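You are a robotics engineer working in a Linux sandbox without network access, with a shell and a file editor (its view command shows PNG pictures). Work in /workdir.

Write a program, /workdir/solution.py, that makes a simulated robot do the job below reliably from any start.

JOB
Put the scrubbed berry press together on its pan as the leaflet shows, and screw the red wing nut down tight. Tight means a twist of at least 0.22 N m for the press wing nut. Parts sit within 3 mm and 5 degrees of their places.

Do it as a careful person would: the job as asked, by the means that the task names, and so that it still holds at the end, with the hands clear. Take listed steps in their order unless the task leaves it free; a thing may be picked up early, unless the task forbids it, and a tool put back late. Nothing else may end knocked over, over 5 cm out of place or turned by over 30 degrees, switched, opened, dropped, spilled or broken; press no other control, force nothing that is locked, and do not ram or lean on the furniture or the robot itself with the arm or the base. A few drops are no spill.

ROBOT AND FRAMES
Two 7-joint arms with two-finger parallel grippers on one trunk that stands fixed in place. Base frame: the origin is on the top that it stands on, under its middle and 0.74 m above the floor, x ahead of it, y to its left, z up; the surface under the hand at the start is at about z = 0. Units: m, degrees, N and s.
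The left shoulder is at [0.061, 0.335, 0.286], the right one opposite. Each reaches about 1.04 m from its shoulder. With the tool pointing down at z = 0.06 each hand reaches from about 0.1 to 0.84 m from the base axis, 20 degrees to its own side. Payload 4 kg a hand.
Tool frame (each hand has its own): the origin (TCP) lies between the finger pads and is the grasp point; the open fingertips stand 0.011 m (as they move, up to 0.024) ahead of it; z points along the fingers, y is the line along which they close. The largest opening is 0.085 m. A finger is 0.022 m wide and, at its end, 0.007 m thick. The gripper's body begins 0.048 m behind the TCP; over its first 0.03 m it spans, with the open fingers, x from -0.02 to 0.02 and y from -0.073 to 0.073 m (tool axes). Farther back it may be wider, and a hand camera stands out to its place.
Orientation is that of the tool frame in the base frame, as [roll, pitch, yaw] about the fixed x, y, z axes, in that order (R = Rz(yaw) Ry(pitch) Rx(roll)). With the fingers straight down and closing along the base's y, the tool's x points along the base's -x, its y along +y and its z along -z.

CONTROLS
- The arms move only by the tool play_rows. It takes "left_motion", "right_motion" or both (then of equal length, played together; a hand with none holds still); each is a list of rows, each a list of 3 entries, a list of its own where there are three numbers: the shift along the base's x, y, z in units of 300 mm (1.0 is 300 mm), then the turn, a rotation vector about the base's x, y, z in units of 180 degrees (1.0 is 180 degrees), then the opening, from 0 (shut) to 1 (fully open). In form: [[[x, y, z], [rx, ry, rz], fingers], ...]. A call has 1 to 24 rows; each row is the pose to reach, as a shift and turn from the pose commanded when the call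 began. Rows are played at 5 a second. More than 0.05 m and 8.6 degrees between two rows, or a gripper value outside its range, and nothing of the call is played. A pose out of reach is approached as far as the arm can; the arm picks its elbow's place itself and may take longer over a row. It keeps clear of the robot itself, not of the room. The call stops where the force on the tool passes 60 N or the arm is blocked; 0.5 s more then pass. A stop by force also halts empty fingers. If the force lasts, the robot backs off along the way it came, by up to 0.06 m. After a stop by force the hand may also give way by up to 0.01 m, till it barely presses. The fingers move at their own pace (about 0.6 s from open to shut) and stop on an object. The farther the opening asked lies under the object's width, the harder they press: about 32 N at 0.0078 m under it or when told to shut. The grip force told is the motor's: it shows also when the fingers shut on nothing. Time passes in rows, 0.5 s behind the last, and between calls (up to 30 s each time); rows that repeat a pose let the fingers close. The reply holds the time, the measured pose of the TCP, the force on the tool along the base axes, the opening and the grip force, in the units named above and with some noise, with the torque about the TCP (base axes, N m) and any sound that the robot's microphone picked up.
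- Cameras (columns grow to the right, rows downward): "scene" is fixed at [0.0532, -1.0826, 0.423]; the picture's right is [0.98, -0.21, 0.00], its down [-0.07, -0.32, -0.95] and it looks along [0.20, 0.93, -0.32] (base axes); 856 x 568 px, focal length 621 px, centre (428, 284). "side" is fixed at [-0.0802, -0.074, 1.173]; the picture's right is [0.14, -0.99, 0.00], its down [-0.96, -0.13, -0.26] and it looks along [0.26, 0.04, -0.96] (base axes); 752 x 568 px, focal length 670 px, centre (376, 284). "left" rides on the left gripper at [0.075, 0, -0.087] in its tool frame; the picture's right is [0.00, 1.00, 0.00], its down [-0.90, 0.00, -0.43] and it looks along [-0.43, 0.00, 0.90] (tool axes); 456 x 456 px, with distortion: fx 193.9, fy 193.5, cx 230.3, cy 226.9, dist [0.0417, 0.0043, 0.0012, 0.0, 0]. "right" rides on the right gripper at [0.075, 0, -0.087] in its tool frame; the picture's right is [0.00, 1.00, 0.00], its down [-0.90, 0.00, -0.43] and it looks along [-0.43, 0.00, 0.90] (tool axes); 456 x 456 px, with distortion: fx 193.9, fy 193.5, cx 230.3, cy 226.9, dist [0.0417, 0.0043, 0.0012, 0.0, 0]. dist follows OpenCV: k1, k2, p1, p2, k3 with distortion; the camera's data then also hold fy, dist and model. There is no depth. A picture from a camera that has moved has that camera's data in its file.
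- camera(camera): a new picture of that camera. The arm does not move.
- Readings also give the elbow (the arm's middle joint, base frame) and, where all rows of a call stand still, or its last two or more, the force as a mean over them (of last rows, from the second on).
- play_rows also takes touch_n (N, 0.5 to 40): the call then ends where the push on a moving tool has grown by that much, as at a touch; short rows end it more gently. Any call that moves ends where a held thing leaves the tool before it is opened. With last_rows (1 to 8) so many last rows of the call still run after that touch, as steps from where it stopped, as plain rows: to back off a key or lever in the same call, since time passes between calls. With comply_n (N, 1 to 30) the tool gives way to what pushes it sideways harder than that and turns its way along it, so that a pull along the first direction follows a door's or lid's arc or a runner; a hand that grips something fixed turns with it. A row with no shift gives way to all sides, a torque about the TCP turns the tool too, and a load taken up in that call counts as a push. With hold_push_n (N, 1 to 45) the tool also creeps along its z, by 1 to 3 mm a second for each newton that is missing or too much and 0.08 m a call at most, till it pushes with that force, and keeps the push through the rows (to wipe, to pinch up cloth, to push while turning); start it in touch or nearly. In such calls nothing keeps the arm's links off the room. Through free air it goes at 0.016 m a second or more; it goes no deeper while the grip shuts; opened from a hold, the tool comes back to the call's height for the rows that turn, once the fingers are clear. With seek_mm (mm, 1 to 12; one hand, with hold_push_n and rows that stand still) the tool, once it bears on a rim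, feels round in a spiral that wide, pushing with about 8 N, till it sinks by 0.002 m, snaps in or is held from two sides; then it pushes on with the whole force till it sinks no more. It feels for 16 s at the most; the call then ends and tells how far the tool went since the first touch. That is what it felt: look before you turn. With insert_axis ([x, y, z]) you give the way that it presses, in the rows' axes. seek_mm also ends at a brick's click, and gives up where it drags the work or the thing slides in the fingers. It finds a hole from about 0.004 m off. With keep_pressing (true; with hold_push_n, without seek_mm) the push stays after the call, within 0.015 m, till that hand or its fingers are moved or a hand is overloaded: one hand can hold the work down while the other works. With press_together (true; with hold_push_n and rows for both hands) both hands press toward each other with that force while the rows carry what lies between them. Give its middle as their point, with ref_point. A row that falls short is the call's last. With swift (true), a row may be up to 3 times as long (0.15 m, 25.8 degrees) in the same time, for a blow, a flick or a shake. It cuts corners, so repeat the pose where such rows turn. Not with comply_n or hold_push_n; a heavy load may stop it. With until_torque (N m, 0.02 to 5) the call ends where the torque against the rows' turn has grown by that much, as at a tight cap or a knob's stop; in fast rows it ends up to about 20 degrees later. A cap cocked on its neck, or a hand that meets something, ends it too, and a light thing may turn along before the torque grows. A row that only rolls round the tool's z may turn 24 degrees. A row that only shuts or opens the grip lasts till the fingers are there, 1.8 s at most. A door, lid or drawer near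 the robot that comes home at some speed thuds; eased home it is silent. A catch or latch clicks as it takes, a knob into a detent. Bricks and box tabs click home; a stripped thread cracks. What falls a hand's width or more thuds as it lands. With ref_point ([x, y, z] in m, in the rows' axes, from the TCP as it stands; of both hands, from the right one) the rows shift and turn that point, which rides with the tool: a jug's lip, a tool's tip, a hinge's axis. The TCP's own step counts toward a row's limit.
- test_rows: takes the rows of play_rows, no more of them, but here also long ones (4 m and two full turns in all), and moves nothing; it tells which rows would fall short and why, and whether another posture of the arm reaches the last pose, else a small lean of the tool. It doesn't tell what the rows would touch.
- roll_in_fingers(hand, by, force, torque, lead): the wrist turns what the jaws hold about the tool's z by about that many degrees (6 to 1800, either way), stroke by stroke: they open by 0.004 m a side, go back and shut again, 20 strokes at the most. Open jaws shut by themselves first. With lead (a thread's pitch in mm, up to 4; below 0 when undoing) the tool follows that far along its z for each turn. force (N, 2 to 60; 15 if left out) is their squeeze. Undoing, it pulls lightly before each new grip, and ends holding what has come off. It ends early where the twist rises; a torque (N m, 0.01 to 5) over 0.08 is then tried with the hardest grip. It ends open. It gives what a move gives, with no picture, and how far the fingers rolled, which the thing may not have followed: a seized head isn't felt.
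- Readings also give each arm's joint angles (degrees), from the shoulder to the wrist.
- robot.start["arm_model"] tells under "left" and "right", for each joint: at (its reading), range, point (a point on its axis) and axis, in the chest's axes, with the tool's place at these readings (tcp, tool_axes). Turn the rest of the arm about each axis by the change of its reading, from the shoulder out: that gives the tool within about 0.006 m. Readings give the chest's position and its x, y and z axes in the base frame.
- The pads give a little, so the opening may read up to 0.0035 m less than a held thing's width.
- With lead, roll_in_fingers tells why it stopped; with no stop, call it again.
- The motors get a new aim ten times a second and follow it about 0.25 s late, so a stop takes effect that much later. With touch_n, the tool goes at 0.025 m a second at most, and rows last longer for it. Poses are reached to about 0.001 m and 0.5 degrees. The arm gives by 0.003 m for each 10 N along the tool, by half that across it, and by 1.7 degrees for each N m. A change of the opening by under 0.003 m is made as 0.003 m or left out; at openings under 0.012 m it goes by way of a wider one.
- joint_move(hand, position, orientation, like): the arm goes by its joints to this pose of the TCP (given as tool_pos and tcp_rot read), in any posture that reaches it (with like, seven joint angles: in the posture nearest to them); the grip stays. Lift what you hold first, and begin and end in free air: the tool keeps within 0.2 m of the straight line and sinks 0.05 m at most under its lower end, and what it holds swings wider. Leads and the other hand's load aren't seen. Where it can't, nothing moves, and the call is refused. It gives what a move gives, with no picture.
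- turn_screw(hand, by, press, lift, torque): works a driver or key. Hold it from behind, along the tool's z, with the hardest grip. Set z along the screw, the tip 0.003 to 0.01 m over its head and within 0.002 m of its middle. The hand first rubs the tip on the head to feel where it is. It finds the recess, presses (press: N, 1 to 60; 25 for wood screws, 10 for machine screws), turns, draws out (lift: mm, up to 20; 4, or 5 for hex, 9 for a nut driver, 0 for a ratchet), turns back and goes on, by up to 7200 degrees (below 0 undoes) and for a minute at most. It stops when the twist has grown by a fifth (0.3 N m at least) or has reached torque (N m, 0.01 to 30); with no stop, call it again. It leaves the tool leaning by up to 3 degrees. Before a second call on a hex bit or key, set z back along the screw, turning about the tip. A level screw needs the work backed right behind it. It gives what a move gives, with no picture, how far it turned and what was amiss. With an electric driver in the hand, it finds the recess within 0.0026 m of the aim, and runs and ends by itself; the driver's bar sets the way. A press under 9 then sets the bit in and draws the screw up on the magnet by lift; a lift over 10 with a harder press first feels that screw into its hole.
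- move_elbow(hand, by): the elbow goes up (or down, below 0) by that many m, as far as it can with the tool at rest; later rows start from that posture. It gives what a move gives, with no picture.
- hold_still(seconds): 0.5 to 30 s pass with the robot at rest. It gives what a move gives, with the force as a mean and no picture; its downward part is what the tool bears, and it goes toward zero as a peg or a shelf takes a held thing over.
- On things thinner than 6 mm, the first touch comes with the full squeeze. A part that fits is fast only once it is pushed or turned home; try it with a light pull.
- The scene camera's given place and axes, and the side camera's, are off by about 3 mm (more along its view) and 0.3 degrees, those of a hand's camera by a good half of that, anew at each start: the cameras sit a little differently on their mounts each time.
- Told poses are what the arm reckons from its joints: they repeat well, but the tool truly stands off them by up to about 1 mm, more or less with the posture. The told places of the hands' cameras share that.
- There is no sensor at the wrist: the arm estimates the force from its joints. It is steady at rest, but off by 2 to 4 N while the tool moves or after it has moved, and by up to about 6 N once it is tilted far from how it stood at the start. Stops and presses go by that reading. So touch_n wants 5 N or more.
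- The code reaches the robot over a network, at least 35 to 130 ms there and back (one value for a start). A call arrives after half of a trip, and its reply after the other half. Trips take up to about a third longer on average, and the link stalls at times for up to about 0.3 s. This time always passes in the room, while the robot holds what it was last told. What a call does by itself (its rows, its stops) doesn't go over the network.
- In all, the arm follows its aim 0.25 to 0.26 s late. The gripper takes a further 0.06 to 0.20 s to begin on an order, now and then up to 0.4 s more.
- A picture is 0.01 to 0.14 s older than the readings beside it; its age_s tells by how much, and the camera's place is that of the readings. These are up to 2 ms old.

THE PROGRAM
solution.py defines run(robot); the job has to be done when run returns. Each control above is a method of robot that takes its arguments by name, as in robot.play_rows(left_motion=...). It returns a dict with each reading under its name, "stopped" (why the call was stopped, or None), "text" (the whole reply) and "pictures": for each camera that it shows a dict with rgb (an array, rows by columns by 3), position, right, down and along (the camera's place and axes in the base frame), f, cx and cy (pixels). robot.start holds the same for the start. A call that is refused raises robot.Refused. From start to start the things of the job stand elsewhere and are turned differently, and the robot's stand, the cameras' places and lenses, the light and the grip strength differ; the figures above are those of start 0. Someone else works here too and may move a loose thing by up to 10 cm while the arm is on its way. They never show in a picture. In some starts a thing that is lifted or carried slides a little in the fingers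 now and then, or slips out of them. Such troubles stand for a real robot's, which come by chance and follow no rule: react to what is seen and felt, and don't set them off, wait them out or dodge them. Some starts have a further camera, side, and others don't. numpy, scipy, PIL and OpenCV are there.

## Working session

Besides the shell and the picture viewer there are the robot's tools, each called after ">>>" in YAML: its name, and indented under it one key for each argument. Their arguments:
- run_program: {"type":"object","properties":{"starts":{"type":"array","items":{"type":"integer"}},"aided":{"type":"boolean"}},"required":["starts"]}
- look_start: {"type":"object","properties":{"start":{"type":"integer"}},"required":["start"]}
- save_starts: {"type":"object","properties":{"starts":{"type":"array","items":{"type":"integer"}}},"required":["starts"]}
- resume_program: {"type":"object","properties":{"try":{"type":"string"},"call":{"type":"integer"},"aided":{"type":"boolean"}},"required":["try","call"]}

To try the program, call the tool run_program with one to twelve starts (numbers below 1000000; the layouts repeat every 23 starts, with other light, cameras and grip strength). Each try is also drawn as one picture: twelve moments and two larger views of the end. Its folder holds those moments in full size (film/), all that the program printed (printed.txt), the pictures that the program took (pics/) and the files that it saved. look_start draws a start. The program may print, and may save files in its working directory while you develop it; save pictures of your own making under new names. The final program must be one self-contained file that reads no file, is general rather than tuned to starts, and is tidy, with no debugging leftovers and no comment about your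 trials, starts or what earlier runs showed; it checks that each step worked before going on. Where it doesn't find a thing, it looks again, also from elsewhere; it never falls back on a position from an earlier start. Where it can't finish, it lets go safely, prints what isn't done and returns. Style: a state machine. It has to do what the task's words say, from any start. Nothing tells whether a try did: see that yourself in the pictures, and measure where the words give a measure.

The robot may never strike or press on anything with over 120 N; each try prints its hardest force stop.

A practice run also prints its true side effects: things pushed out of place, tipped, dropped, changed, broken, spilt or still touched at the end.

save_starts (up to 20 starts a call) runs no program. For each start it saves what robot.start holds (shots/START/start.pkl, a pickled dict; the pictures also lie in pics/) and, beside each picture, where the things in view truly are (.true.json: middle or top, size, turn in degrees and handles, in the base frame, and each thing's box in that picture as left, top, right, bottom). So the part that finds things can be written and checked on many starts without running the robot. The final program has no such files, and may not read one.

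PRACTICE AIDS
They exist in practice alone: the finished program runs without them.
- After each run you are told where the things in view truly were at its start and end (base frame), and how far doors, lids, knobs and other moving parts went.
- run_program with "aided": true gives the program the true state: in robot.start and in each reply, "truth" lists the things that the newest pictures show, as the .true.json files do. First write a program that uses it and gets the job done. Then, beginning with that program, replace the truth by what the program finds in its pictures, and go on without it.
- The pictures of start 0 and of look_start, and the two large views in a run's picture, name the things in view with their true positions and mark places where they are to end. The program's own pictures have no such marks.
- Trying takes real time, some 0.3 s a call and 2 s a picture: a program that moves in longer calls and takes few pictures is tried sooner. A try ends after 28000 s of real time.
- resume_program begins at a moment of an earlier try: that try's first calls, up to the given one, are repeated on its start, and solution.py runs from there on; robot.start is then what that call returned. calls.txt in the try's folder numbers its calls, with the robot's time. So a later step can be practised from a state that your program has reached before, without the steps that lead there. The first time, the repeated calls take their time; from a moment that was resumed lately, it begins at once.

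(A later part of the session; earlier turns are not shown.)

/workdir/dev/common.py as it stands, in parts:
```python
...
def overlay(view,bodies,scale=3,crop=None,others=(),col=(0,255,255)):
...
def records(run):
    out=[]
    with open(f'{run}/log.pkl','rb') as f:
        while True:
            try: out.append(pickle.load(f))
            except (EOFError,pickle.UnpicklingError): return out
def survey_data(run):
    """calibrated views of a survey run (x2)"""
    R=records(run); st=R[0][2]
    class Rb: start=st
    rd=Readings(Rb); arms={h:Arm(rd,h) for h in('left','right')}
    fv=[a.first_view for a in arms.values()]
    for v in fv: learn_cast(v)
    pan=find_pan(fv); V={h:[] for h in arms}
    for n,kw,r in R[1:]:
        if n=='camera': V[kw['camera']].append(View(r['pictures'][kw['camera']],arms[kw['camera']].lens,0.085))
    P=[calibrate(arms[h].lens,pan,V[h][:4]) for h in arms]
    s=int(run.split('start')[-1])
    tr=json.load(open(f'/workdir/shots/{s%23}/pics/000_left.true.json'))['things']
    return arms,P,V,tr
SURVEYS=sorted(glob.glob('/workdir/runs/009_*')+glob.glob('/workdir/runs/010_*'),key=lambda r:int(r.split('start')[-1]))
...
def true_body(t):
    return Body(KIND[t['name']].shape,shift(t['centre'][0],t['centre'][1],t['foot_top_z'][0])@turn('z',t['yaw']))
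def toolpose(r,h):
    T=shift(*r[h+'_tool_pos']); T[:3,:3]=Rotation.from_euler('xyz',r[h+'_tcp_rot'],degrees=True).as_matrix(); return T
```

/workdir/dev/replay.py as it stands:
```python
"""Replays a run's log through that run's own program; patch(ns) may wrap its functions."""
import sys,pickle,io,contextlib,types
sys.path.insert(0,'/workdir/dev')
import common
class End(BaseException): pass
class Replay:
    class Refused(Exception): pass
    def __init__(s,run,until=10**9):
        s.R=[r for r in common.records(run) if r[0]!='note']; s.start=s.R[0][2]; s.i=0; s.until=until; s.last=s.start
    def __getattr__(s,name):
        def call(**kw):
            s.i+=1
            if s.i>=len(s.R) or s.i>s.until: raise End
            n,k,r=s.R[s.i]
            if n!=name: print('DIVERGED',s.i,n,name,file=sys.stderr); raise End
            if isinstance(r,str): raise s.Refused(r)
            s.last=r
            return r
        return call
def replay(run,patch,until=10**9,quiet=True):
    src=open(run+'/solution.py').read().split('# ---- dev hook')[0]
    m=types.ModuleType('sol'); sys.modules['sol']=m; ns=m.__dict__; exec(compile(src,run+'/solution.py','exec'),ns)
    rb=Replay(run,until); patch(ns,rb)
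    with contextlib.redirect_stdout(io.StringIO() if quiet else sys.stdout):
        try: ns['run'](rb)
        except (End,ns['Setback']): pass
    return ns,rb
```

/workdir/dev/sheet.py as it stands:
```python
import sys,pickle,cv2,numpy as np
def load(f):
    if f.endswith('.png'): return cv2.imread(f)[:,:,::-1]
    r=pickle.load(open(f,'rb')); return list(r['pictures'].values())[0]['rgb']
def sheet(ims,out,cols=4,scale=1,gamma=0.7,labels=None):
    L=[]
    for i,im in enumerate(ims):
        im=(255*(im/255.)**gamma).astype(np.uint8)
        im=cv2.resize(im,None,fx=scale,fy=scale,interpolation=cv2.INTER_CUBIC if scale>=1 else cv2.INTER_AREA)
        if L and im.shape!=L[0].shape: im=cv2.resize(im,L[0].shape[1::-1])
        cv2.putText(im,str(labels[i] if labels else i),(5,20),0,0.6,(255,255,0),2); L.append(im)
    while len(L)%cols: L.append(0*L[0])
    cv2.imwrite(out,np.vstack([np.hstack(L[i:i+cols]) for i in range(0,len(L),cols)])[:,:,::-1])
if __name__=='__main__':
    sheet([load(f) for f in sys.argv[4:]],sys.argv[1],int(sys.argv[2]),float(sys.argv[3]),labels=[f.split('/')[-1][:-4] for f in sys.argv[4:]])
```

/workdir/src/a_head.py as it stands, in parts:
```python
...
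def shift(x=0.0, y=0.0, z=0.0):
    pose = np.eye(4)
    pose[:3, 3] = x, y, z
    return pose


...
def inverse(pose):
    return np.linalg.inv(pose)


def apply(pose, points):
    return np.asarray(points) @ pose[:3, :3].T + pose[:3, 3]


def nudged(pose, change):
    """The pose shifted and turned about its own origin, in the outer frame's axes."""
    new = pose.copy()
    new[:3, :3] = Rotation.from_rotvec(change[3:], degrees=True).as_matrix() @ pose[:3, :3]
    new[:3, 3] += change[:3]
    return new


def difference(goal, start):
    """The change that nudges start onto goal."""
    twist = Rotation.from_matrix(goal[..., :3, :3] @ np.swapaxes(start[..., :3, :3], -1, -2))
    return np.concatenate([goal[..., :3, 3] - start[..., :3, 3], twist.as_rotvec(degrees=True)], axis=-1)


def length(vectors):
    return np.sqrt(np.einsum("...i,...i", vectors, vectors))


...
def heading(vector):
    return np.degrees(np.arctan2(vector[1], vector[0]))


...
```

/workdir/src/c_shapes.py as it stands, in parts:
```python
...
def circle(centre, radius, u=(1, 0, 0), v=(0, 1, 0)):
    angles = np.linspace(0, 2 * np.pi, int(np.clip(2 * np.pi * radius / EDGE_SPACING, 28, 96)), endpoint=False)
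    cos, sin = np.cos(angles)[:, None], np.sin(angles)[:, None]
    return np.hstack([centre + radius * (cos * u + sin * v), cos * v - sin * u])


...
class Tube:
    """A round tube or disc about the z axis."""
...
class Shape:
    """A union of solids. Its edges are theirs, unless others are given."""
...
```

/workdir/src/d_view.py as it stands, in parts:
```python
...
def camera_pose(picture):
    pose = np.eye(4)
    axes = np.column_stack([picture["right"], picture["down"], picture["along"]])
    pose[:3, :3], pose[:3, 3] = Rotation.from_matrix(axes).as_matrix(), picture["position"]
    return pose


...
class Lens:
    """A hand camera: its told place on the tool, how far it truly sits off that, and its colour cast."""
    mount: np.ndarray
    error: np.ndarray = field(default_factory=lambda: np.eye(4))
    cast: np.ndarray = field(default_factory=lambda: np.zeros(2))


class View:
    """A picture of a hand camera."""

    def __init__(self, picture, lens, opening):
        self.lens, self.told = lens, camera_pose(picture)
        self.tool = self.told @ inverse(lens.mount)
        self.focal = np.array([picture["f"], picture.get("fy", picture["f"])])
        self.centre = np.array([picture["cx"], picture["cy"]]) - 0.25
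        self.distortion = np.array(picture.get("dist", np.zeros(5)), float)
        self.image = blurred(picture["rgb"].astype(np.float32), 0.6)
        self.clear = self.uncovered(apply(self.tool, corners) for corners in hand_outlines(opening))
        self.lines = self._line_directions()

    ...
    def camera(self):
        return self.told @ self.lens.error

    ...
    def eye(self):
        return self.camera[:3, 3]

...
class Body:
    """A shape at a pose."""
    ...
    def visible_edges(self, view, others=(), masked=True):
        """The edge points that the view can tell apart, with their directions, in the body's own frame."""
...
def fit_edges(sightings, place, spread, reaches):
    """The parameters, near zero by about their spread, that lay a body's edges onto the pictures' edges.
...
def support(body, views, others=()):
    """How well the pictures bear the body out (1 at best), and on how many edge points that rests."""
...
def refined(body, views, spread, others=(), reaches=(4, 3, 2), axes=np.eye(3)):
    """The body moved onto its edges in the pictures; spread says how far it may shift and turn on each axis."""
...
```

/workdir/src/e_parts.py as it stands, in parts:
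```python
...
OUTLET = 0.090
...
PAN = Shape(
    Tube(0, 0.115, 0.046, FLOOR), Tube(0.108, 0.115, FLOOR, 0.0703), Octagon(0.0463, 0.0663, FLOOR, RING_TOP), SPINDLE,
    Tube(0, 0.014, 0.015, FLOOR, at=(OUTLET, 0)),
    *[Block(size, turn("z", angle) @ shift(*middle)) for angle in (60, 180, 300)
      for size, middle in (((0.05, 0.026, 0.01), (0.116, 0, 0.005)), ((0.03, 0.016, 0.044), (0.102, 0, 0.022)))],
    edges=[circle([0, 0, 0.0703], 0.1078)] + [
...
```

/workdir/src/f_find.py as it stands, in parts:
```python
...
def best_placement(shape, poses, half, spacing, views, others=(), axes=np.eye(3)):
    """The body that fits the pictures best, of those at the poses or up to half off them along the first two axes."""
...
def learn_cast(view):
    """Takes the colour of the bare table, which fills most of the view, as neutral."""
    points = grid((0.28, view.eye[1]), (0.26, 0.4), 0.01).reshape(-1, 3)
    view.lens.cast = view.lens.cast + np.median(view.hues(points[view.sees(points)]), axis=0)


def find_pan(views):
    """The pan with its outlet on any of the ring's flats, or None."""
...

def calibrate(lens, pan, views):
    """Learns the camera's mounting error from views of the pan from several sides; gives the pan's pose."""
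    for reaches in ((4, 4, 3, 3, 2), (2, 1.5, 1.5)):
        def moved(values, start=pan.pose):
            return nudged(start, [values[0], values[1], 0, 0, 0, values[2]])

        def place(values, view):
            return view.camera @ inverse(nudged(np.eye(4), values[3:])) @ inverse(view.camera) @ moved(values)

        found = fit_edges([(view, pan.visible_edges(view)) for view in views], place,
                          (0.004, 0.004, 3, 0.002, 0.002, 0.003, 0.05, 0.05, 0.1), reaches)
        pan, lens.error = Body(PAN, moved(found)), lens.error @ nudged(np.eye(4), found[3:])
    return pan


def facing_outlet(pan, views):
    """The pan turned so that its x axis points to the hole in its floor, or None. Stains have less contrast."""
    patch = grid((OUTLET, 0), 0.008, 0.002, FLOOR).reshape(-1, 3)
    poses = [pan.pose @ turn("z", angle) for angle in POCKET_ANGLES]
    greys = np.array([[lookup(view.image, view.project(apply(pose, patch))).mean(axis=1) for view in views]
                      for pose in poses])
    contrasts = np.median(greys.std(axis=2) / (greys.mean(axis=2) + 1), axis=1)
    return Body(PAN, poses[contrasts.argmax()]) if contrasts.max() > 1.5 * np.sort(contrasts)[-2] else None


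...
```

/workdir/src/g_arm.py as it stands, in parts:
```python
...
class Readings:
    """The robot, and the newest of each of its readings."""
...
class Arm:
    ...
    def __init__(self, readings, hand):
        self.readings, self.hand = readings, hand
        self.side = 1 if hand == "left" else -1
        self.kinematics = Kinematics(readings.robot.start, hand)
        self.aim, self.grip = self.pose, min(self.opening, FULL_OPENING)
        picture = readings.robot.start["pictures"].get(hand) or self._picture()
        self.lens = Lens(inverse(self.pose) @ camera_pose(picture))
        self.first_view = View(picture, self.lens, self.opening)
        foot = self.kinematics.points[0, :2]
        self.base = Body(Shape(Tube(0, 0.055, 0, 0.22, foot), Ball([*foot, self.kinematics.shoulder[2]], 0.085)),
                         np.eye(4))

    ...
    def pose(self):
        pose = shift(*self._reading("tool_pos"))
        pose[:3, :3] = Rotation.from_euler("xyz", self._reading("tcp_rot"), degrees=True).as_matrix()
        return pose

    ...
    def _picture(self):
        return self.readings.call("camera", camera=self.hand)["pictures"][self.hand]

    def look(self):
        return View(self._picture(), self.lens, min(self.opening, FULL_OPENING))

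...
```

View /workdir/v/o.png

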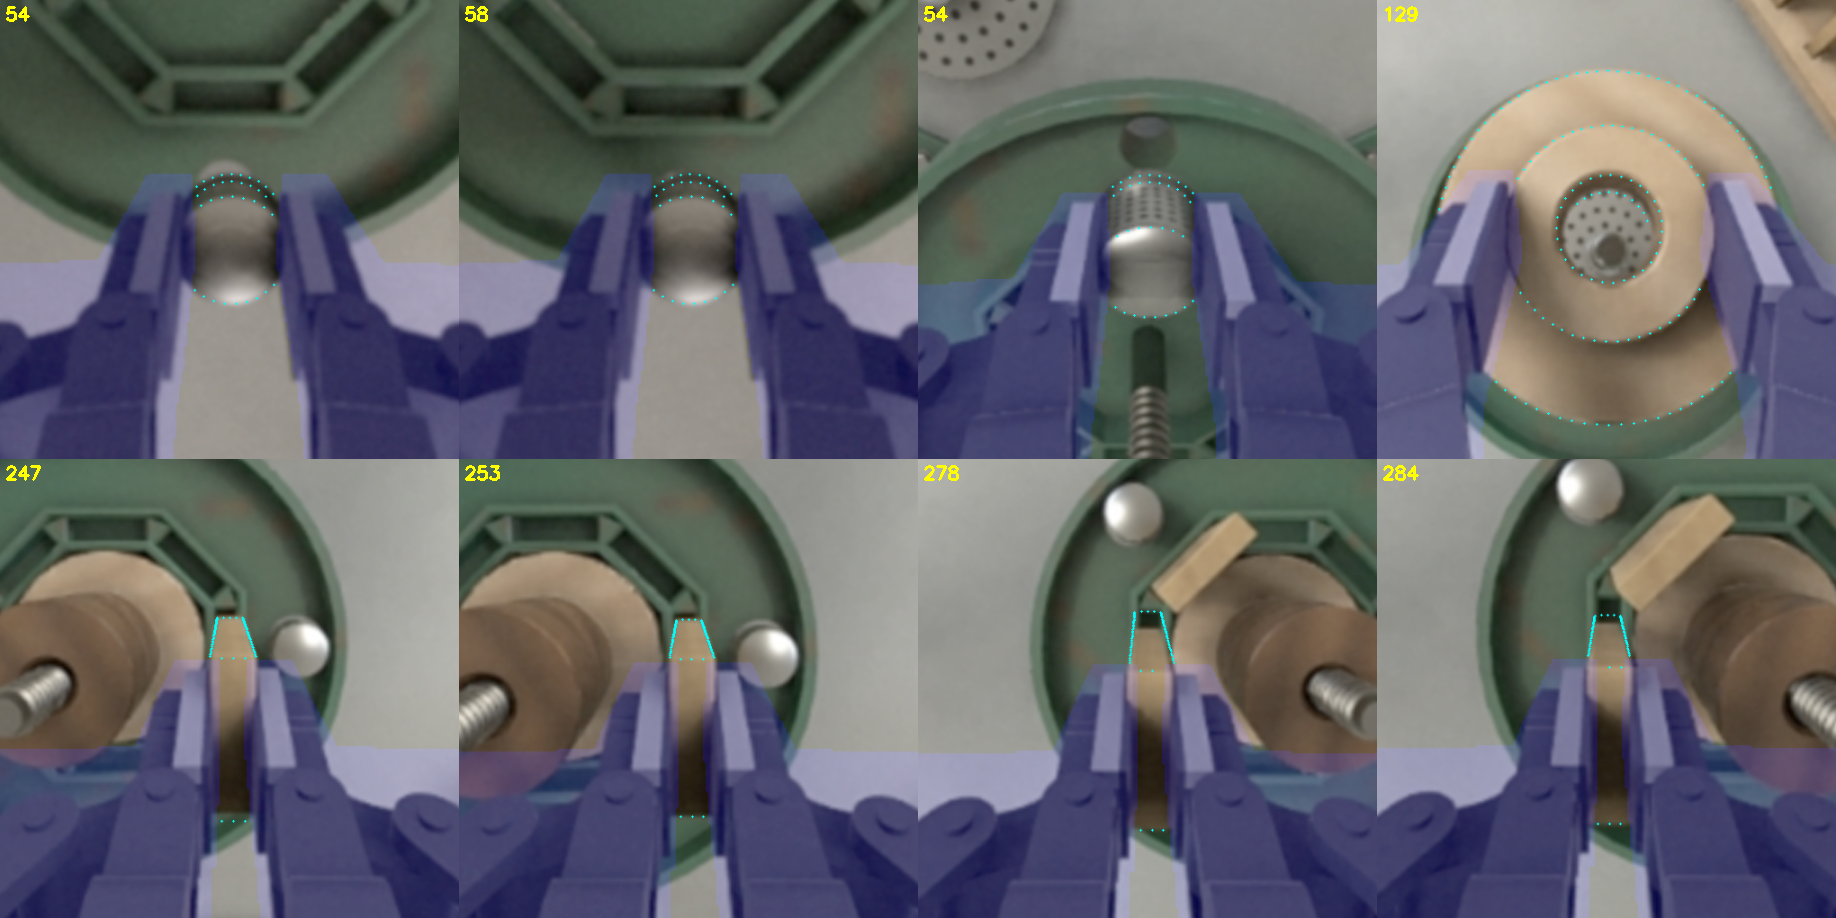

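```bash
cd /workdir && grep -v '^$' runs/012_start20/printed.txt | grep -A20 '#53 ' | cut -c1-170 | head -18; cat > /tmp/m.py <<'E'
import sys; sys.path.insert(0,'/workdir/dev')
from common import *
from replay import replay
ims=[];lab=[]
def patch(ns,rb):
    f=ns['Job'].measure
    def g(job,part,arm):
        pan=f(job,part,arm); view=ns['View'](rb.last['pictures'][arm.hand],arm.lens,arm.opening)
        hole=Shape(Tube(0,0.01,0.054,0.055),edges=[circle([0,0,0.055],0.0105)])
        ims.append(overlay(view,[Body(hole,pan.pose@shift(OUTLET)),Body(PAN,pan.pose)],scale=4,crop=220)); lab.append(rb.i)
        print(rb.i,pan.pose[:2,3],heading(pan.pose[:3,0]),apply(pan.pose,[OUTLET,0,0]),'part',(view.tool@inverse(job.hold))[:3,3],'lens',difference(arm.lens.error,np.eye(4)),arm.lens.mount[:3,3],[p.pose[:2,3] for p in job.pans.values()],file=sys.stderr)
        return pan
    ns['Job'].measure=g
replay(f'runs/012_start20',patch)
sheet(ims,'v/o.png',cols=2,scale=1,labels=lab)
E
python3 /tmp/m.py
```

```text
   #53 149.9s(164) play_ r 6  [0.2191, 0.173, 0.1369] [-179.9, -20.3, 0.1] F [1.5, -2.1, -0.7] T [0.32, 0.04, 0.09] w 0.0248 44.4 q [55, 49, -53, 89, 61, 74, -124]  {"rig
   #54 camera {'camera': 'right'} 
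measure strainer [-2.0745 -1.6275  2.036  -0.0063 -0.258  -0.0024] 0.68 pan [-0.4552  0.4535 -0.0114] [  0.93 453.  ]
   #55 151.2s(165) play_ r 2  [0.2204, 0.1728, 0.1196] [-179.9, -20.3, 0.1] F [0.3, -1.4, 2.1] T [0.2, 0.15, 0.0] w 0.0248 43.0 q [55, 50, -51, 90, 62, 72, -126]  {"right
   #56 152.2s(166) play_ r 2  [0.2204, 0.1717, 0.1196] [-179.8, -20.8, 0.1] F [-0.2, -1.9, 1.4] T [0.29, -0.03, 0.0] w 0.0248 43.7 q [56, 50, -51, 90, 63, 72, -126]  {"ri
   #57 153.2s(167) play_ r 2  [0.2204, 0.1724, 0.1195] [-179.9, -20.8, 0.1] F [0.5, -3.0, 0.8] T [0.41, 0.11, 0.13] w 0.0248 44.3 q [56, 50, -51, 90, 63, 72, -126]  {"rig
   #58 camera {'camera': 'right'} 
measure strainer [-0.0581 -0.0558  0.0024  0.0121 -0.1312  0.0045] 0.62 pan [-0.1734  0.4313 -0.0054] [  0.92 446.  ]
   #59 154.5s(170) play_ r 2  [0.2208, 0.1723, 0.1074] [-179.9, -20.8, 0.1] F [1.2, -0.2, 1.7] T [-0.01, 0.09, -0.01] w 0.0248 43.9 q [56, 51, -50, 91, 63, 71, -127]  {"r
   #60 155.5s(171) play_ r 2  [0.2209, 0.1723, 0.1076] [-179.8, -20.8, 0.1] F [1.2, -0.1, 1.7] T [-0.01, 0.09, -0.02] w 0.0248 43.6 q [56, 51, -50, 91, 63, 71, -127]  {"r
   #61 156.6s(172) play_ r 2  [0.2204, 0.1722, 0.1078] [-179.9, -20.3, 0.1] F [0.8, -0.7, 1.5] T [0.03, 0.2, -0.03] w 0.0248 43.5 q [56, 51, -50, 91, 63, 71, -127]  {"rig
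   #62 157.6s(173) play_ r 2  [0.2208, 0.1722, 0.1082] [-179.9, -20.8, 0.1] F [1.7, -2.3, 0.8] T [0.28, 0.41, 0.06] w 0.0248 43.9 q [56, 51, -50, 91, 63, 71, -127]  {"rig
   #63 158.6s(174) play_ r 2  [0.2209, 0.1721, 0.1071] [-179.9, -20.8, 0.1] F [1.2, -2.0, 1.5] T [0.32, 0.37, 0.1] w 0.0248 43.5 q [56, 51, -50, 91, 63, 71, -127]  {"righ
   #64 160.3s(175) play_ r 7 {'touch_n': 8.0} [0.2212, 0.1721, 0.097] [-179.9, -20.8, 0.1] F [0.5, -1.8, 3.1] T [0.08, 0.2, -0.07] w 0.0248 44.0 q [56, 52, -49, 91, 64, 7
insert strainer short 11.3 stopped in row 5 (right hand): the force on the tool changed by as much as was asked; the commanded pose now lies on the row's line, as far alo
   #65 camera {'camera': 'right'} 
Traceback (most recent call last):
  File "solution.py", line 1322, in run54 [0.3147 0.1735] 179.95331846296068 [0.2247 0.1736 0.    ] part [0.2232 0.172  0.0918] lens [-0.0013  0.0001  0.0011  0.044   0.0143 -0.0385] [ 0.0749 -0.001  -0.0874] [array([0.3148, 0.1749]), array([0.3151, 0.1731])]
58 [0.315  0.1735] 179.95932920327152 [0.225  0.1736 0.    ] part [0.225  0.1711 0.0742] lens [-0.0013  0.0001  0.0011  0.044   0.0143 -0.0385] [ 0.0749 -0.001  -0.0874] [array([0.3148, 0.1749]), array([0.3151, 0.1731])]
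```

View /workdir/v/o.png

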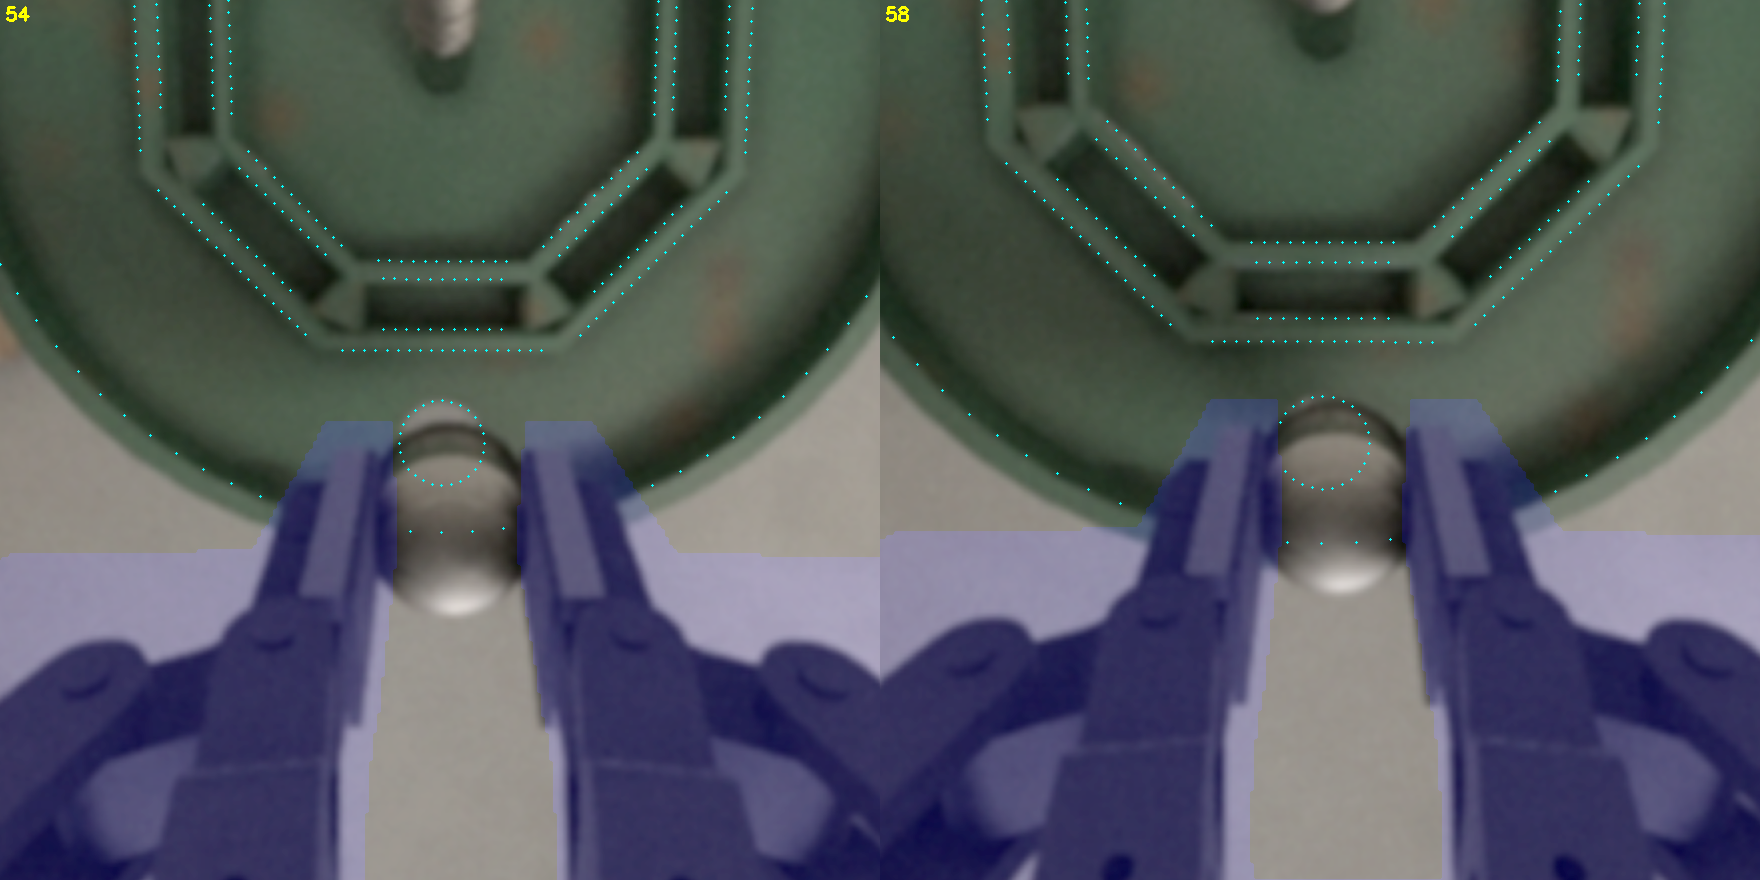

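```bash
cd /workdir && cat > /tmp/m.py <<'E'
import sys; sys.path.insert(0,'/workdir/dev')
from common import *
for s in (20,10):
  R=records(f'runs/012_start{s}'); last=R[0][2]; k=0
  for i,(n,kw,r) in enumerate(R[:70]):
    if 'right_tool_pos' in r: last=r
    if 'right' in r.get('pictures',{}):
        T=toolpose(last,'right'); M=inverse(T)@camera_pose(r['pictures']['right'])
        print(i,R[i-1][0][:5],np.round(M[:3,3]*1e3,2),np.round(Rotation.from_matrix(M[:3,:3]).as_rotvec(degrees=True),2),last['right_tcp_rot'],r['pictures']['right'].get('age_s'),r['pictures']['right']['position'])
print({k:v for k,v in R[0][2]['pictures']['right'].items() if k!='rgb'})
E
python3 /tmp/m.py
```

```text
0 camer [ 74.9   -1.03 -87.4 ] [-19.88 -20.05  88.32] [180.0, 0.0, 179.9] 0.029 [0.3015 0.0024 0.391 ]
22 joint [ 73.97  -0.12 -87.41] [-20.05 -20.04  88.42] [179.9, -14.8, 103.8] 0.05 [0.3152 0.175  0.3996]
24 joint [ 74.55   0.89 -87.36] [-20.03 -19.95  88.39] [-180.0, 0.2, 33.8] 0.051 [0.3706 0.1978 0.3295]
26 joint [ 75.33   0.65 -87.06] [-19.98 -19.88  88.4 ] [180.0, -14.9, -36.2] 0.032 [0.314  0.1735 0.3999]
29 joint [ 74.38  -0.89 -87.52] [-19.91 -20.05  88.42] [179.9, -10.0, 149.8] 0.042 [ 0.165  -0.0246  0.4202]
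31 joint [ 74.2   -0.36 -87.65] [-20.07 -20.02  88.36] [-179.7, -9.8, 90.0] 0.03 [ 0.4162 -0.0251  0.4203]
33 joint [ 74.51   0.2  -87.29] [-20.07 -20.05  88.32] [-179.9, -9.9, 60.0] 0.025 [ 0.4463 -0.2465  0.42  ]
35 joint [ 74.19  -0.89 -87.65] [-20.07 -20.09  88.39] [-180.0, -9.9, 119.8] 0.023 [ 0.2451 -0.2752  0.4196]
39 play_ [ 75.57  -0.87 -87.11] [-19.99 -20.01  88.45] [180.0, -20.0, -150.1] 0.046 [ 0.2241 -0.2183  0.2423]
42 play_ [ 75.4   -0.82 -86.93] [-19.89 -19.94  88.45] [180.0, -19.9, -150.1] 0.039 [ 0.2244 -0.2186  0.1507]
54 play_ [ 75.11   0.82 -87.48] [-20.06 -19.93  88.4 ] [-179.9, -20.3, 0.1] 0.042 [0.2592 0.1721 0.245 ]
58 play_ [ 75.16   1.32 -87.2 ] [-20.02 -19.96  88.39] [-179.9, -20.8, 0.1] 0.05 [0.2597 0.171  0.2277]
65 play_ [ 75.02   1.02 -87.68] [-20.02 -19.94  88.37] [-179.9, -20.8, 0.1] 0.039 [0.2602 0.171  0.2056]
0 camer [ 76.4   -0.48 -87.1 ] [-20.03 -19.92  88.34] [179.9, 0.0, 179.9] 0.095 [ 0.3502 -0.1732  0.4574]
21 joint [ 75.42  -1.28 -87.46] [-20.04 -19.94  88.42] [-179.8, -0.1, 145.8] 0.111 [ 0.2581 -0.0487  0.3301]
23 joint [ 74.82  -1.13 -87.32] [-20.08 -19.97  88.27] [-180.0, -15.1, 96.0] 0.121 [ 0.3127 -0.0743  0.3995]
25 joint [ 73.76  -0.1  -87.43] [-20.02 -19.94  88.32] [-179.9, 0.1, 15.9] 0.099 [ 0.3704 -0.0677  0.3298]
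27 joint [ 74.8    1.09 -87.31] [-19.99 -19.98  88.33] [179.9, -15.0, -63.9] 0.112 [ 0.3109 -0.0719  0.3999]
29 joint [ 75.15   1.   -87.28] [-19.94 -19.89  88.3 ] [180.0, -9.8, -90.0] 0.123 [ 0.1612 -0.272   0.4199]
31 joint [ 74.4    1.08 -87.21] [-19.95 -19.94  88.37] [-179.9, -9.9, -60.2] 0.094 [ 0.4105 -0.2723  0.4195]
33 joint [ 74.82   1.54 -87.14] [-19.97 -19.98  88.29] [-179.9, -9.9, -60.0] 0.094 [ 0.4403 -0.4923  0.4198]
35 joint [ 76.3    1.2  -86.97] [-19.99 -20.01  88.29] [179.8, -10.0, -119.9] 0.106 [ 0.2421 -0.5216  0.4201]
39 play_ [ 73.85   0.5  -87.43] [-19.96 -19.95  88.43] [-180.0, 0.1, 0.0] 0.11 [0.2207 0.0545 0.2218]
42 play_ [ 73.9    0.42 -87.2 ] [-19.98 -20.05  88.31] [179.9, 0.0, -0.1] 0.117 [0.22   0.0537 0.1275]
54 play_ [ 76.26   0.45 -87.37] [-19.99 -19.95  88.38] [179.9, -0.1, 179.7] 0.103 [ 0.1475 -0.0746  0.223 ]
60 play_ [ 76.03  -0.42 -87.09] [-20.01 -19.98  88.33] [180.0, -1.0, 179.6] 0.107 [ 0.1498 -0.0739  0.2065]
{'position': array([ 0.3502, -0.1732,  0.4574]), 'right': array([0.0009, 1.    , 0.0028]), 'down': array([ 0.9028, -0.0019,  0.4301]), 'along': array([ 0.4301,  0.0022, -0.9028]), 'f': 193.9, 'cx': 230.3, 'cy': 226.9, 'fy': 193.5, 'dist': array([0.0417, 0.0043, 0.0012, 0.    , 0.    ]), 'model': 'radial', 'age_s': 0.095}
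```

```bash
cd /workdir && python3 - <<'E'
s=open('src/d_view.py').read()
s=s.replace('''    """A hand camera: its told place on the tool, how far it truly sits off that, and its colour cast."""
    mount: np.ndarray
    error: np.ndarray = field(default_factory=lambda: np.eye(4))
''','''    """A hand camera: its place on the tool and its colour cast."""
    mount: np.ndarray
''')
s=s.replace('''    def __init__(self, picture, lens, opening):
        self.lens, self.told = lens, camera_pose(picture)
        self.tool = self.told @ inverse(lens.mount)
''','''    def __init__(self, picture, lens, tool, opening):
        self.lens, self.tool = lens, tool
''')
s=s.replace("return self.told @ self.lens.error","return self.tool @ self.lens.mount")
open('src/d_view.py','w').write(s)
s=open('src/f_find.py').read()
s=s.replace("pan, lens.error = Body(PAN, moved(found)), lens.error @ nudged(np.eye(4), found[3:])","pan, lens.mount = Body(PAN, moved(found)), lens.mount @ nudged(np.eye(4), found[3:])")
open('src/f_find.py','w').write(s)
s=open('src/g_arm.py').read()
s=s.replace("View(picture, self.lens, self.opening)","View(picture, self.lens, self.pose, self.grip)").replace("View(self._picture(), self.lens, min(","View(self._picture(), self.lens, self.pose, min(")
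open('src/g_arm.py','w').write(s)
s=open('dev/common.py').read()
s=s.replace("""    for n,kw,r in R[1:]:
        if n=='camera': V[kw['camera']].append(View(r['pictures'][kw['camera']],arms[kw['camera']].lens,0.085))
""","""    last=st
    for n,kw,r in R[1:]:
        if 'left_tool_pos' in r: last=r
        if n=='camera': V[kw['camera']].append(View(r['pictures'][kw['camera']],arms[kw['camera']].lens,toolpose(last,kw['camera']),0.085))
""")
open('dev/common.py','w').write(s)
E
cat > /tmp/o.py <<'E'
import sys; sys.path.insert(0,'/workdir/dev')
from common import *
for run in SURVEYS:
    arms,P,V,tr=survey_data(run)
    for h,pan in list(zip(arms,P)):
        M=arms[h].lens.mount
        per=[difference(refined(pan,[v],(0.002,0.002,0.002,0,0,1)).pose,pan.pose)[[0,1,2,5]]*[1e3,1e3,1e3,1] for v in V[h][:4]]
        print(run[-10:],h[0],np.round(M[:3,3]*1e3,1),np.round(Rotation.from_matrix(M[:3,:3]).as_rotvec(degrees=True),2),np.round(pan.pose[:2,3],4),round(heading(pan.pose[:3,0])%360,2),np.round(support(pan,V[h][:4])[0],2),np.round(np.std(per,axis=0),2),np.round(np.mean(per,axis=0),2))
E
python3 /tmp/o.py
```

```text
009_start0 l [ 74.2  -1.1 -85. ] [-19.84 -19.88  88.49] [ 0.3158 -0.1252] 179.88 0.94 [0.14 0.09 0.07 0.06] [-0.02 -0.01 -0.03  0.  ]
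009_start0 r [ 74.6   1.3 -87.2] [-20.01 -19.97  88.43] [ 0.3149 -0.1256] 179.99 0.94 [0.14 0.05 0.12 0.04] [-0. -0. -0.  0.]
010_start2 l [ 74.6  -0.8 -87.4] [-19.99 -19.98  88.41] [0.3143 0.1752] 179.72 0.94 [0.05 0.08 0.18 0.1 ] [-0.01 -0.01 -0.    0.01]
010_start2 r [ 74.9  -0.1 -87.1] [-20.05 -20.03  88.33] [0.3148 0.1753] 180.08 0.95 [0.03 0.14 0.12 0.07] [0.02 0.02 0.04 0.01]
010_start3 l [ 76.3  -2.3 -85.8] [-20.06 -19.9   88.44] [ 0.3157 -0.0757] 180.05 0.95 [0.15 0.13 0.25 0.06] [-0.    0.    0.05 -0.01]
010_start3 r [ 75.3  -0.2 -87.2] [-20.   -20.06  88.32] [ 0.3147 -0.0752] 179.84 0.92 [0.13 0.24 0.35 0.04] [ 0.01  0.07  0.24 -0.  ]
010_start4 l [ 75.8   0.8 -87.9] [-20.04 -20.07  88.33] [0.3148 0.1747] 180.14 0.95 [0.15 0.08 0.24 0.05] [ 0.01  0.    0.02 -0.01]
010_start4 r [ 73.2   0.8 -86.5] [-19.94 -19.86  88.29] [0.3149 0.1749] 180.06 0.96 [0.11 0.08 0.16 0.07] [ 0.   -0.   -0.09 -0.  ]
010_start5 l [ 75.7   1.6 -87.5] [-19.81 -19.95  88.36] [0.315  0.0747] 179.92 0.96 [0.19 0.08 0.09 0.1 ] [-0.01  0.   -0.06 -0.01]
010_start5 r [ 74.1   0.4 -87.5] [-19.98 -20.    88.38] [0.3141 0.0743] 179.87 0.94 [0.09 0.05 0.15 0.04] [ 0.01  0.   -0.02  0.  ]
010_start6 l [ 74.7  -0.7 -86.2] [-19.92 -19.93  88.31] [0.315  0.0754] 180.09 0.96 [0.07 0.11 0.07 0.06] [ 0.01 -0.    0.03 -0.02]
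010_start6 r [ 73.4  -0.6 -88.5] [-19.96 -20.    88.29] [0.315  0.0747] 179.92 0.94 [0.06 0.09 0.19 0.1 ] [ 0.02 -0.01  0.02 -0.01]
010_start8 l [ 75.7   0.4 -88. ] [-20.11 -20.02  88.42] [ 0.3151 -0.0252] 179.91 0.94 [0.13 0.1  0.17 0.11] [-0.01 -0.01  0.06  0.01]
010_start8 r [ 74.3   0.5 -88.9] [-20.1  -19.97  88.41] [ 0.3175 -0.0263] 180.06 0.86 [1.03 0.69 3.34 0.3 ] [-0.29  0.71 -1.96  0.06]
10_start10 l [ 74.4   1.7 -88.6] [-19.93 -19.97  88.44] [ 0.3149 -0.0747] 179.76 0.95 [0.12 0.1  0.12 0.09] [-0.02 -0.   -0.06 -0.02]
10_start10 r [ 74.6  -2.1 -87. ] [-20.01 -20.05  88.42] [ 0.3144 -0.0746] 179.83 0.96 [0.15 0.1  0.39 0.05] [ 0.03  0.01  0.09 -0.04]
10_start11 l [ 74.1   1.  -86. ] [-20.06 -20.01  88.38] [ 0.2657 -0.1258] 179.91 0.96 [0.07 0.08 0.05 0.05] [ 0.    0.    0.01 -0.01]
10_start11 r [ 73.9  -0.4 -86.7] [-19.94 -20.16  88.37] [ 0.2645 -0.1251] 179.69 0.94 [0.04 0.05 0.2  0.03] [ 0.01  0.01 -0.01 -0.01]
10_start13 l [ 75.2   0.2 -85.9] [-20.06 -19.98  88.29] [0.315  0.0749] 179.97 0.96 [0.08 0.1  0.21 0.05] [ 0.   -0.01  0.04 -0.02]
10_start13 r [ 74.2   0.1 -84.7] [-19.9  -20.03  88.37] [0.3146 0.0752] 180.14 0.94 [0.14 0.28 0.23 0.12] [ 0.02 -0.03 -0.07  0.02]
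10_start17 l [ 72.4   1.8 -86.3] [-19.96 -20.04  88.52] [0.3146 0.1745] 179.96 0.95 [0.14 0.15 0.08 0.05] [-0.01  0.01  0.   -0.  ]
10_start17 r [ 73.9   0.2 -85.4] [-19.93 -19.92  88.44] [0.3147 0.1746] 180.08 0.95 [0.12 0.1  0.08 0.17] [-0.01  0.   -0.05  0.02]
10_start18 l [ 72.9   1.4 -89. ] [-19.88 -20.05  88.48] [ 0.3149 -0.0251] 179.83 0.92 [0.21 0.1  0.34 0.04] [ 0.01  0.02  0.07 -0.03]
10_start18 r [ 77.8   1.6 -89.3] [-20.02 -20.04  88.53] [ 0.3144 -0.0258] 180.12 0.92 [0.11 0.11 0.19 0.05] [ 0.   -0.02  0.17 -0.02]
09_start19 l [ 75.5  -1.  -85.6] [-20.01 -20.02  88.23] [0.3186 0.1708] 179.89 0.75 [0.23 0.22 0.66 0.19] [0.09 0.03 0.04 0.05]
09_start19 r [ 76.3  -1.8 -91.7] [-19.98 -20.1   88.29] [0.3171 0.1721] 180.1 0.83 [0.55 0.2  0.18 0.15] [ 0.13  0.11 -0.08 -0.07]
10_start21 l [ 76.4   0.6 -88.4] [-19.99 -19.99  88.36] [0.3147 0.0251] 180.03 0.92 [0.13 0.08 0.15 0.03] [ 0.    0.01  0.12 -0.02]
10_start21 r [ 74.5   0.2 -84.9] [-19.92 -19.87  88.51] [0.3145 0.0255] 179.92 0.95 [0.21 0.15 0.15 0.06] [ 0.    0.01 -0.09 -0.  ]
```

```bash
cd /workdir && python3 - <<'E'
s=open('src/f_find.py').read()
old=s[s.index('def calibrate'):s.index('def facing_outlet')]
new='''def sighted_pan(pan, view, others=()):
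    """The pan where this one view shows it, which shares the errors of the hand that took the view."""
    pan = best_placement(PAN, [pan.pose], 0.007, 0.001, [view], others)
    return refined(pan, [view], (0.002, 0.002, 0.002, 0, 0, 0.5), others, reaches=(2.5, 2, 2))


def calibrate(lens, pan, views):
    """Learns where the camera truly sits from views of the pan from several sides; gives the pan."""
    slopes = np.vstack([np.hstack([np.eye(3, 2), -view.tool[:3, :3]]) for view in views])
    offsets = np.concatenate([sighted_pan(pan, view).middle - pan.middle for view in views])
    found = np.linalg.solve(slopes.T @ slopes + np.diag([0, 0, 0.02, 0.02, 0.02]), slopes.T @ offsets)
    pan, lens.mount = Body(PAN, shift(*found[:2]) @ pan.pose), shift(*found[2:]) @ lens.mount
    for reaches in ((3, 2, 2), (1.5, 1.5)):
        def moved(values, start=pan.pose):
            return nudged(start, [values[0], values[1], 0, 0, 0, values[2]])

        def place(values, view):
            return view.camera @ inverse(nudged(np.eye(4), values[3:])) @ inverse(view.camera) @ moved(values)

        found = fit_edges([(view, pan.visible_edges(view)) for view in views], place,
                          (0.002, 0.002, 3, 0.002, 0.002, 0.002, 0.05, 0.05, 0.1), reaches)
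        pan, lens.mount = Body(PAN, moved(found)), lens.mount @ nudged(np.eye(4), found[3:])
    return pan


'''
open('src/f_find.py','w').write(s.replace(old,new))
E
python3 /tmp/o.py | cut -c1-110
```

```text
009_start0 l [ 74.2  -1.2 -85. ] [-19.84 -19.88  88.49] [ 0.3158 -0.1252] 179.88 0.94 [0.14 0.09 0.07 0.06] [-
009_start0 r [ 74.6   1.3 -87.2] [-20.01 -19.97  88.43] [ 0.3149 -0.1256] 179.99 0.94 [0.14 0.05 0.12 0.04] [-
010_start2 l [ 74.5  -0.8 -87.4] [-19.99 -19.98  88.41] [0.3143 0.1752] 179.72 0.94 [0.06 0.08 0.17 0.1 ] [-0.
010_start2 r [ 74.9  -0.1 -87.1] [-20.05 -20.03  88.33] [0.3148 0.1753] 180.08 0.95 [0.03 0.15 0.12 0.07] [0.0
010_start3 l [ 76.4  -2.4 -85.8] [-20.07 -19.89  88.45] [ 0.3157 -0.0757] 180.04 0.95 [0.15 0.13 0.25 0.06] [-
010_start3 r [ 75.3  -0.2 -87.2] [-20.   -20.06  88.32] [ 0.3147 -0.0752] 179.83 0.92 [0.14 0.24 0.35 0.04] [ 
010_start4 l [ 75.8   0.8 -87.9] [-20.04 -20.08  88.33] [0.3148 0.1747] 180.13 0.95 [0.15 0.08 0.24 0.05] [ 0.
010_start4 r [ 73.2   0.8 -86.5] [-19.94 -19.86  88.29] [0.3149 0.1749] 180.06 0.96 [0.11 0.08 0.16 0.08] [ 0.
010_start5 l [ 75.7   1.6 -87.5] [-19.81 -19.96  88.36] [0.315  0.0747] 179.93 0.96 [0.2  0.08 0.09 0.1 ] [-0.
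010_start5 r [ 74.1   0.4 -87.5] [-19.98 -20.    88.37] [0.3141 0.0743] 179.88 0.94 [0.09 0.05 0.15 0.04] [ 0.
010_start6 l [ 74.7  -0.7 -86.2] [-19.92 -19.93  88.31] [0.315  0.0754] 180.09 0.96 [0.07 0.11 0.07 0.06] [ 0.
010_start6 r [ 73.4  -0.6 -88.5] [-19.96 -20.    88.29] [0.315  0.0747] 179.91 0.94 [0.06 0.09 0.19 0.1 ] [ 0.
010_start8 l [ 75.8   0.4 -88. ] [-20.11 -20.02  88.41] [ 0.3151 -0.0252] 179.91 0.94 [0.13 0.1  0.17 0.11] [-
010_start8 r [ 77.4   0.1 -88.7] [-20.19 -19.87  88.34] [ 0.3143 -0.0263] 180.05 0.94 [0.25 0.12 0.2  0.1 ] [-
10_start10 l [ 74.4   1.7 -88.6] [-19.93 -19.97  88.44] [ 0.3149 -0.0747] 179.76 0.95 [0.12 0.1  0.12 0.09] [-
10_start10 r [ 74.6  -2.2 -87. ] [-20.02 -20.04  88.42] [ 0.3144 -0.0746] 179.82 0.96 [0.15 0.11 0.39 0.05] [ 
10_start11 l [ 74.1   1.  -86. ] [-20.05 -20.02  88.37] [ 0.2657 -0.1258] 179.91 0.96 [0.07 0.08 0.05 0.05] [ 
10_start11 r [ 73.9  -0.4 -86.7] [-19.94 -20.15  88.37] [ 0.2645 -0.1251] 179.69 0.94 [0.04 0.05 0.19 0.03] [ 
10_start13 l [ 75.2   0.2 -85.9] [-20.06 -19.99  88.29] [0.315  0.0749] 179.97 0.96 [0.08 0.1  0.21 0.05] [ 0.
10_start13 r [ 74.3   0.1 -84.7] [-19.9  -20.03  88.37] [0.3146 0.0752] 180.14 0.94 [0.14 0.28 0.23 0.12] [ 0.
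10_start17 l [ 72.3   1.8 -86.3] [-19.95 -20.04  88.51] [0.3146 0.1745] 179.96 0.95 [0.14 0.15 0.08 0.05] [-0.
10_start17 r [ 73.9   0.2 -85.4] [-19.93 -19.92  88.44] [0.3147 0.1746] 180.08 0.95 [0.12 0.1  0.08 0.17] [-0.
10_start18 l [ 72.9   1.4 -89. ] [-19.88 -20.04  88.48] [ 0.3149 -0.0251] 179.82 0.92 [0.21 0.1  0.34 0.05] [ 
10_start18 r [ 77.9   1.6 -89.3] [-20.02 -20.04  88.53] [ 0.3144 -0.0258] 180.11 0.92 [0.1  0.11 0.19 0.05] [-
09_start19 l [ 75.6  -0.9 -86.2] [-19.99 -20.03  88.25] [0.3144 0.1751] 179.91 0.94 [0.04 0.12 0.16 0.07] [-0.
09_start19 r [ 77.3   1.  -91.6] [-20.02 -19.99  88.25] [0.315  0.1749] 180.12 0.96 [0.1  0.08 0.23 0.09] [-0.
10_start21 l [ 76.4   0.6 -88.4] [-19.99 -19.99  88.36] [0.3147 0.0251] 180.03 0.92 [0.13 0.08 0.14 0.04] [ 0.
10_start21 r [ 74.5   0.2 -84.9] [-19.92 -19.87  88.51] [0.3145 0.0255] 179.92 0.95 [0.21 0.15 0.16 0.06] [ 0.
```

```bash
cd /workdir && cat >> dev/common.py <<'E'
def job_views(run,cal={'left':None,'right':None}):
    """all views of a job run, with calibrated lenses: arms, pans, [(call index, hand, view, last readings)]"""
    R=[r for r in records(run) if r[0]!='note']; st=R[0][2]
    class Rb: start=st
    rd=Readings(Rb); arms={h:Arm(rd,h) for h in('left','right')}
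    fv=[a.first_view for a in arms.values()]
    for v in fv: learn_cast(v)
    pan=find_pan(fv); V=[]; last=st
    for i,(n,kw,r) in enumerate(R):
        if isinstance(r,dict) and 'left_tool_pos' in r: last=r
        if n=='camera':
            h=kw['camera']; V.append((i,h,View(r['pictures'][h],arms[h].lens,toolpose(last,h),min(.085,last[h+'_gripper_width'])),{**last,'truth':r.get('truth')}))
    P={h:calibrate(arms[h].lens,pan,[v for _,g,v,_ in V if g==h][:4]) for h in arms}
    return arms,P,V
E
cat > /tmp/m.py <<'E'
import sys; sys.path.insert(0,'/workdir/dev')
from common import *
ims=[];lab=[]
for s in (0,10,20):
    arms,P,V=job_views(f'runs/012_start{s}')
    for i,h,v,r in V:
        t=[t for t in r['truth'] if t['name']=='outlet strainer']
        if not t: continue
        b=true_body(t[0])
        if length(b.middle-v.eye)<0.24 and b.pose[2,3]<0.001 and r[h+'_grip_force']<5:
            b=refined(b,[v],(0.001,0.001,0,0,0,0))
            c=int(0.055*194/length(b.middle-v.eye))
            ims.append(cv2.resize(overlay(v,[b],scale=8,crop=c),(440,440))); lab.append(f'{s} {i}')
sheet(ims,'v/o.png',cols=3,scale=1,labels=lab)
E
python3 /tmp/m.py
```

```text
(no output)
```

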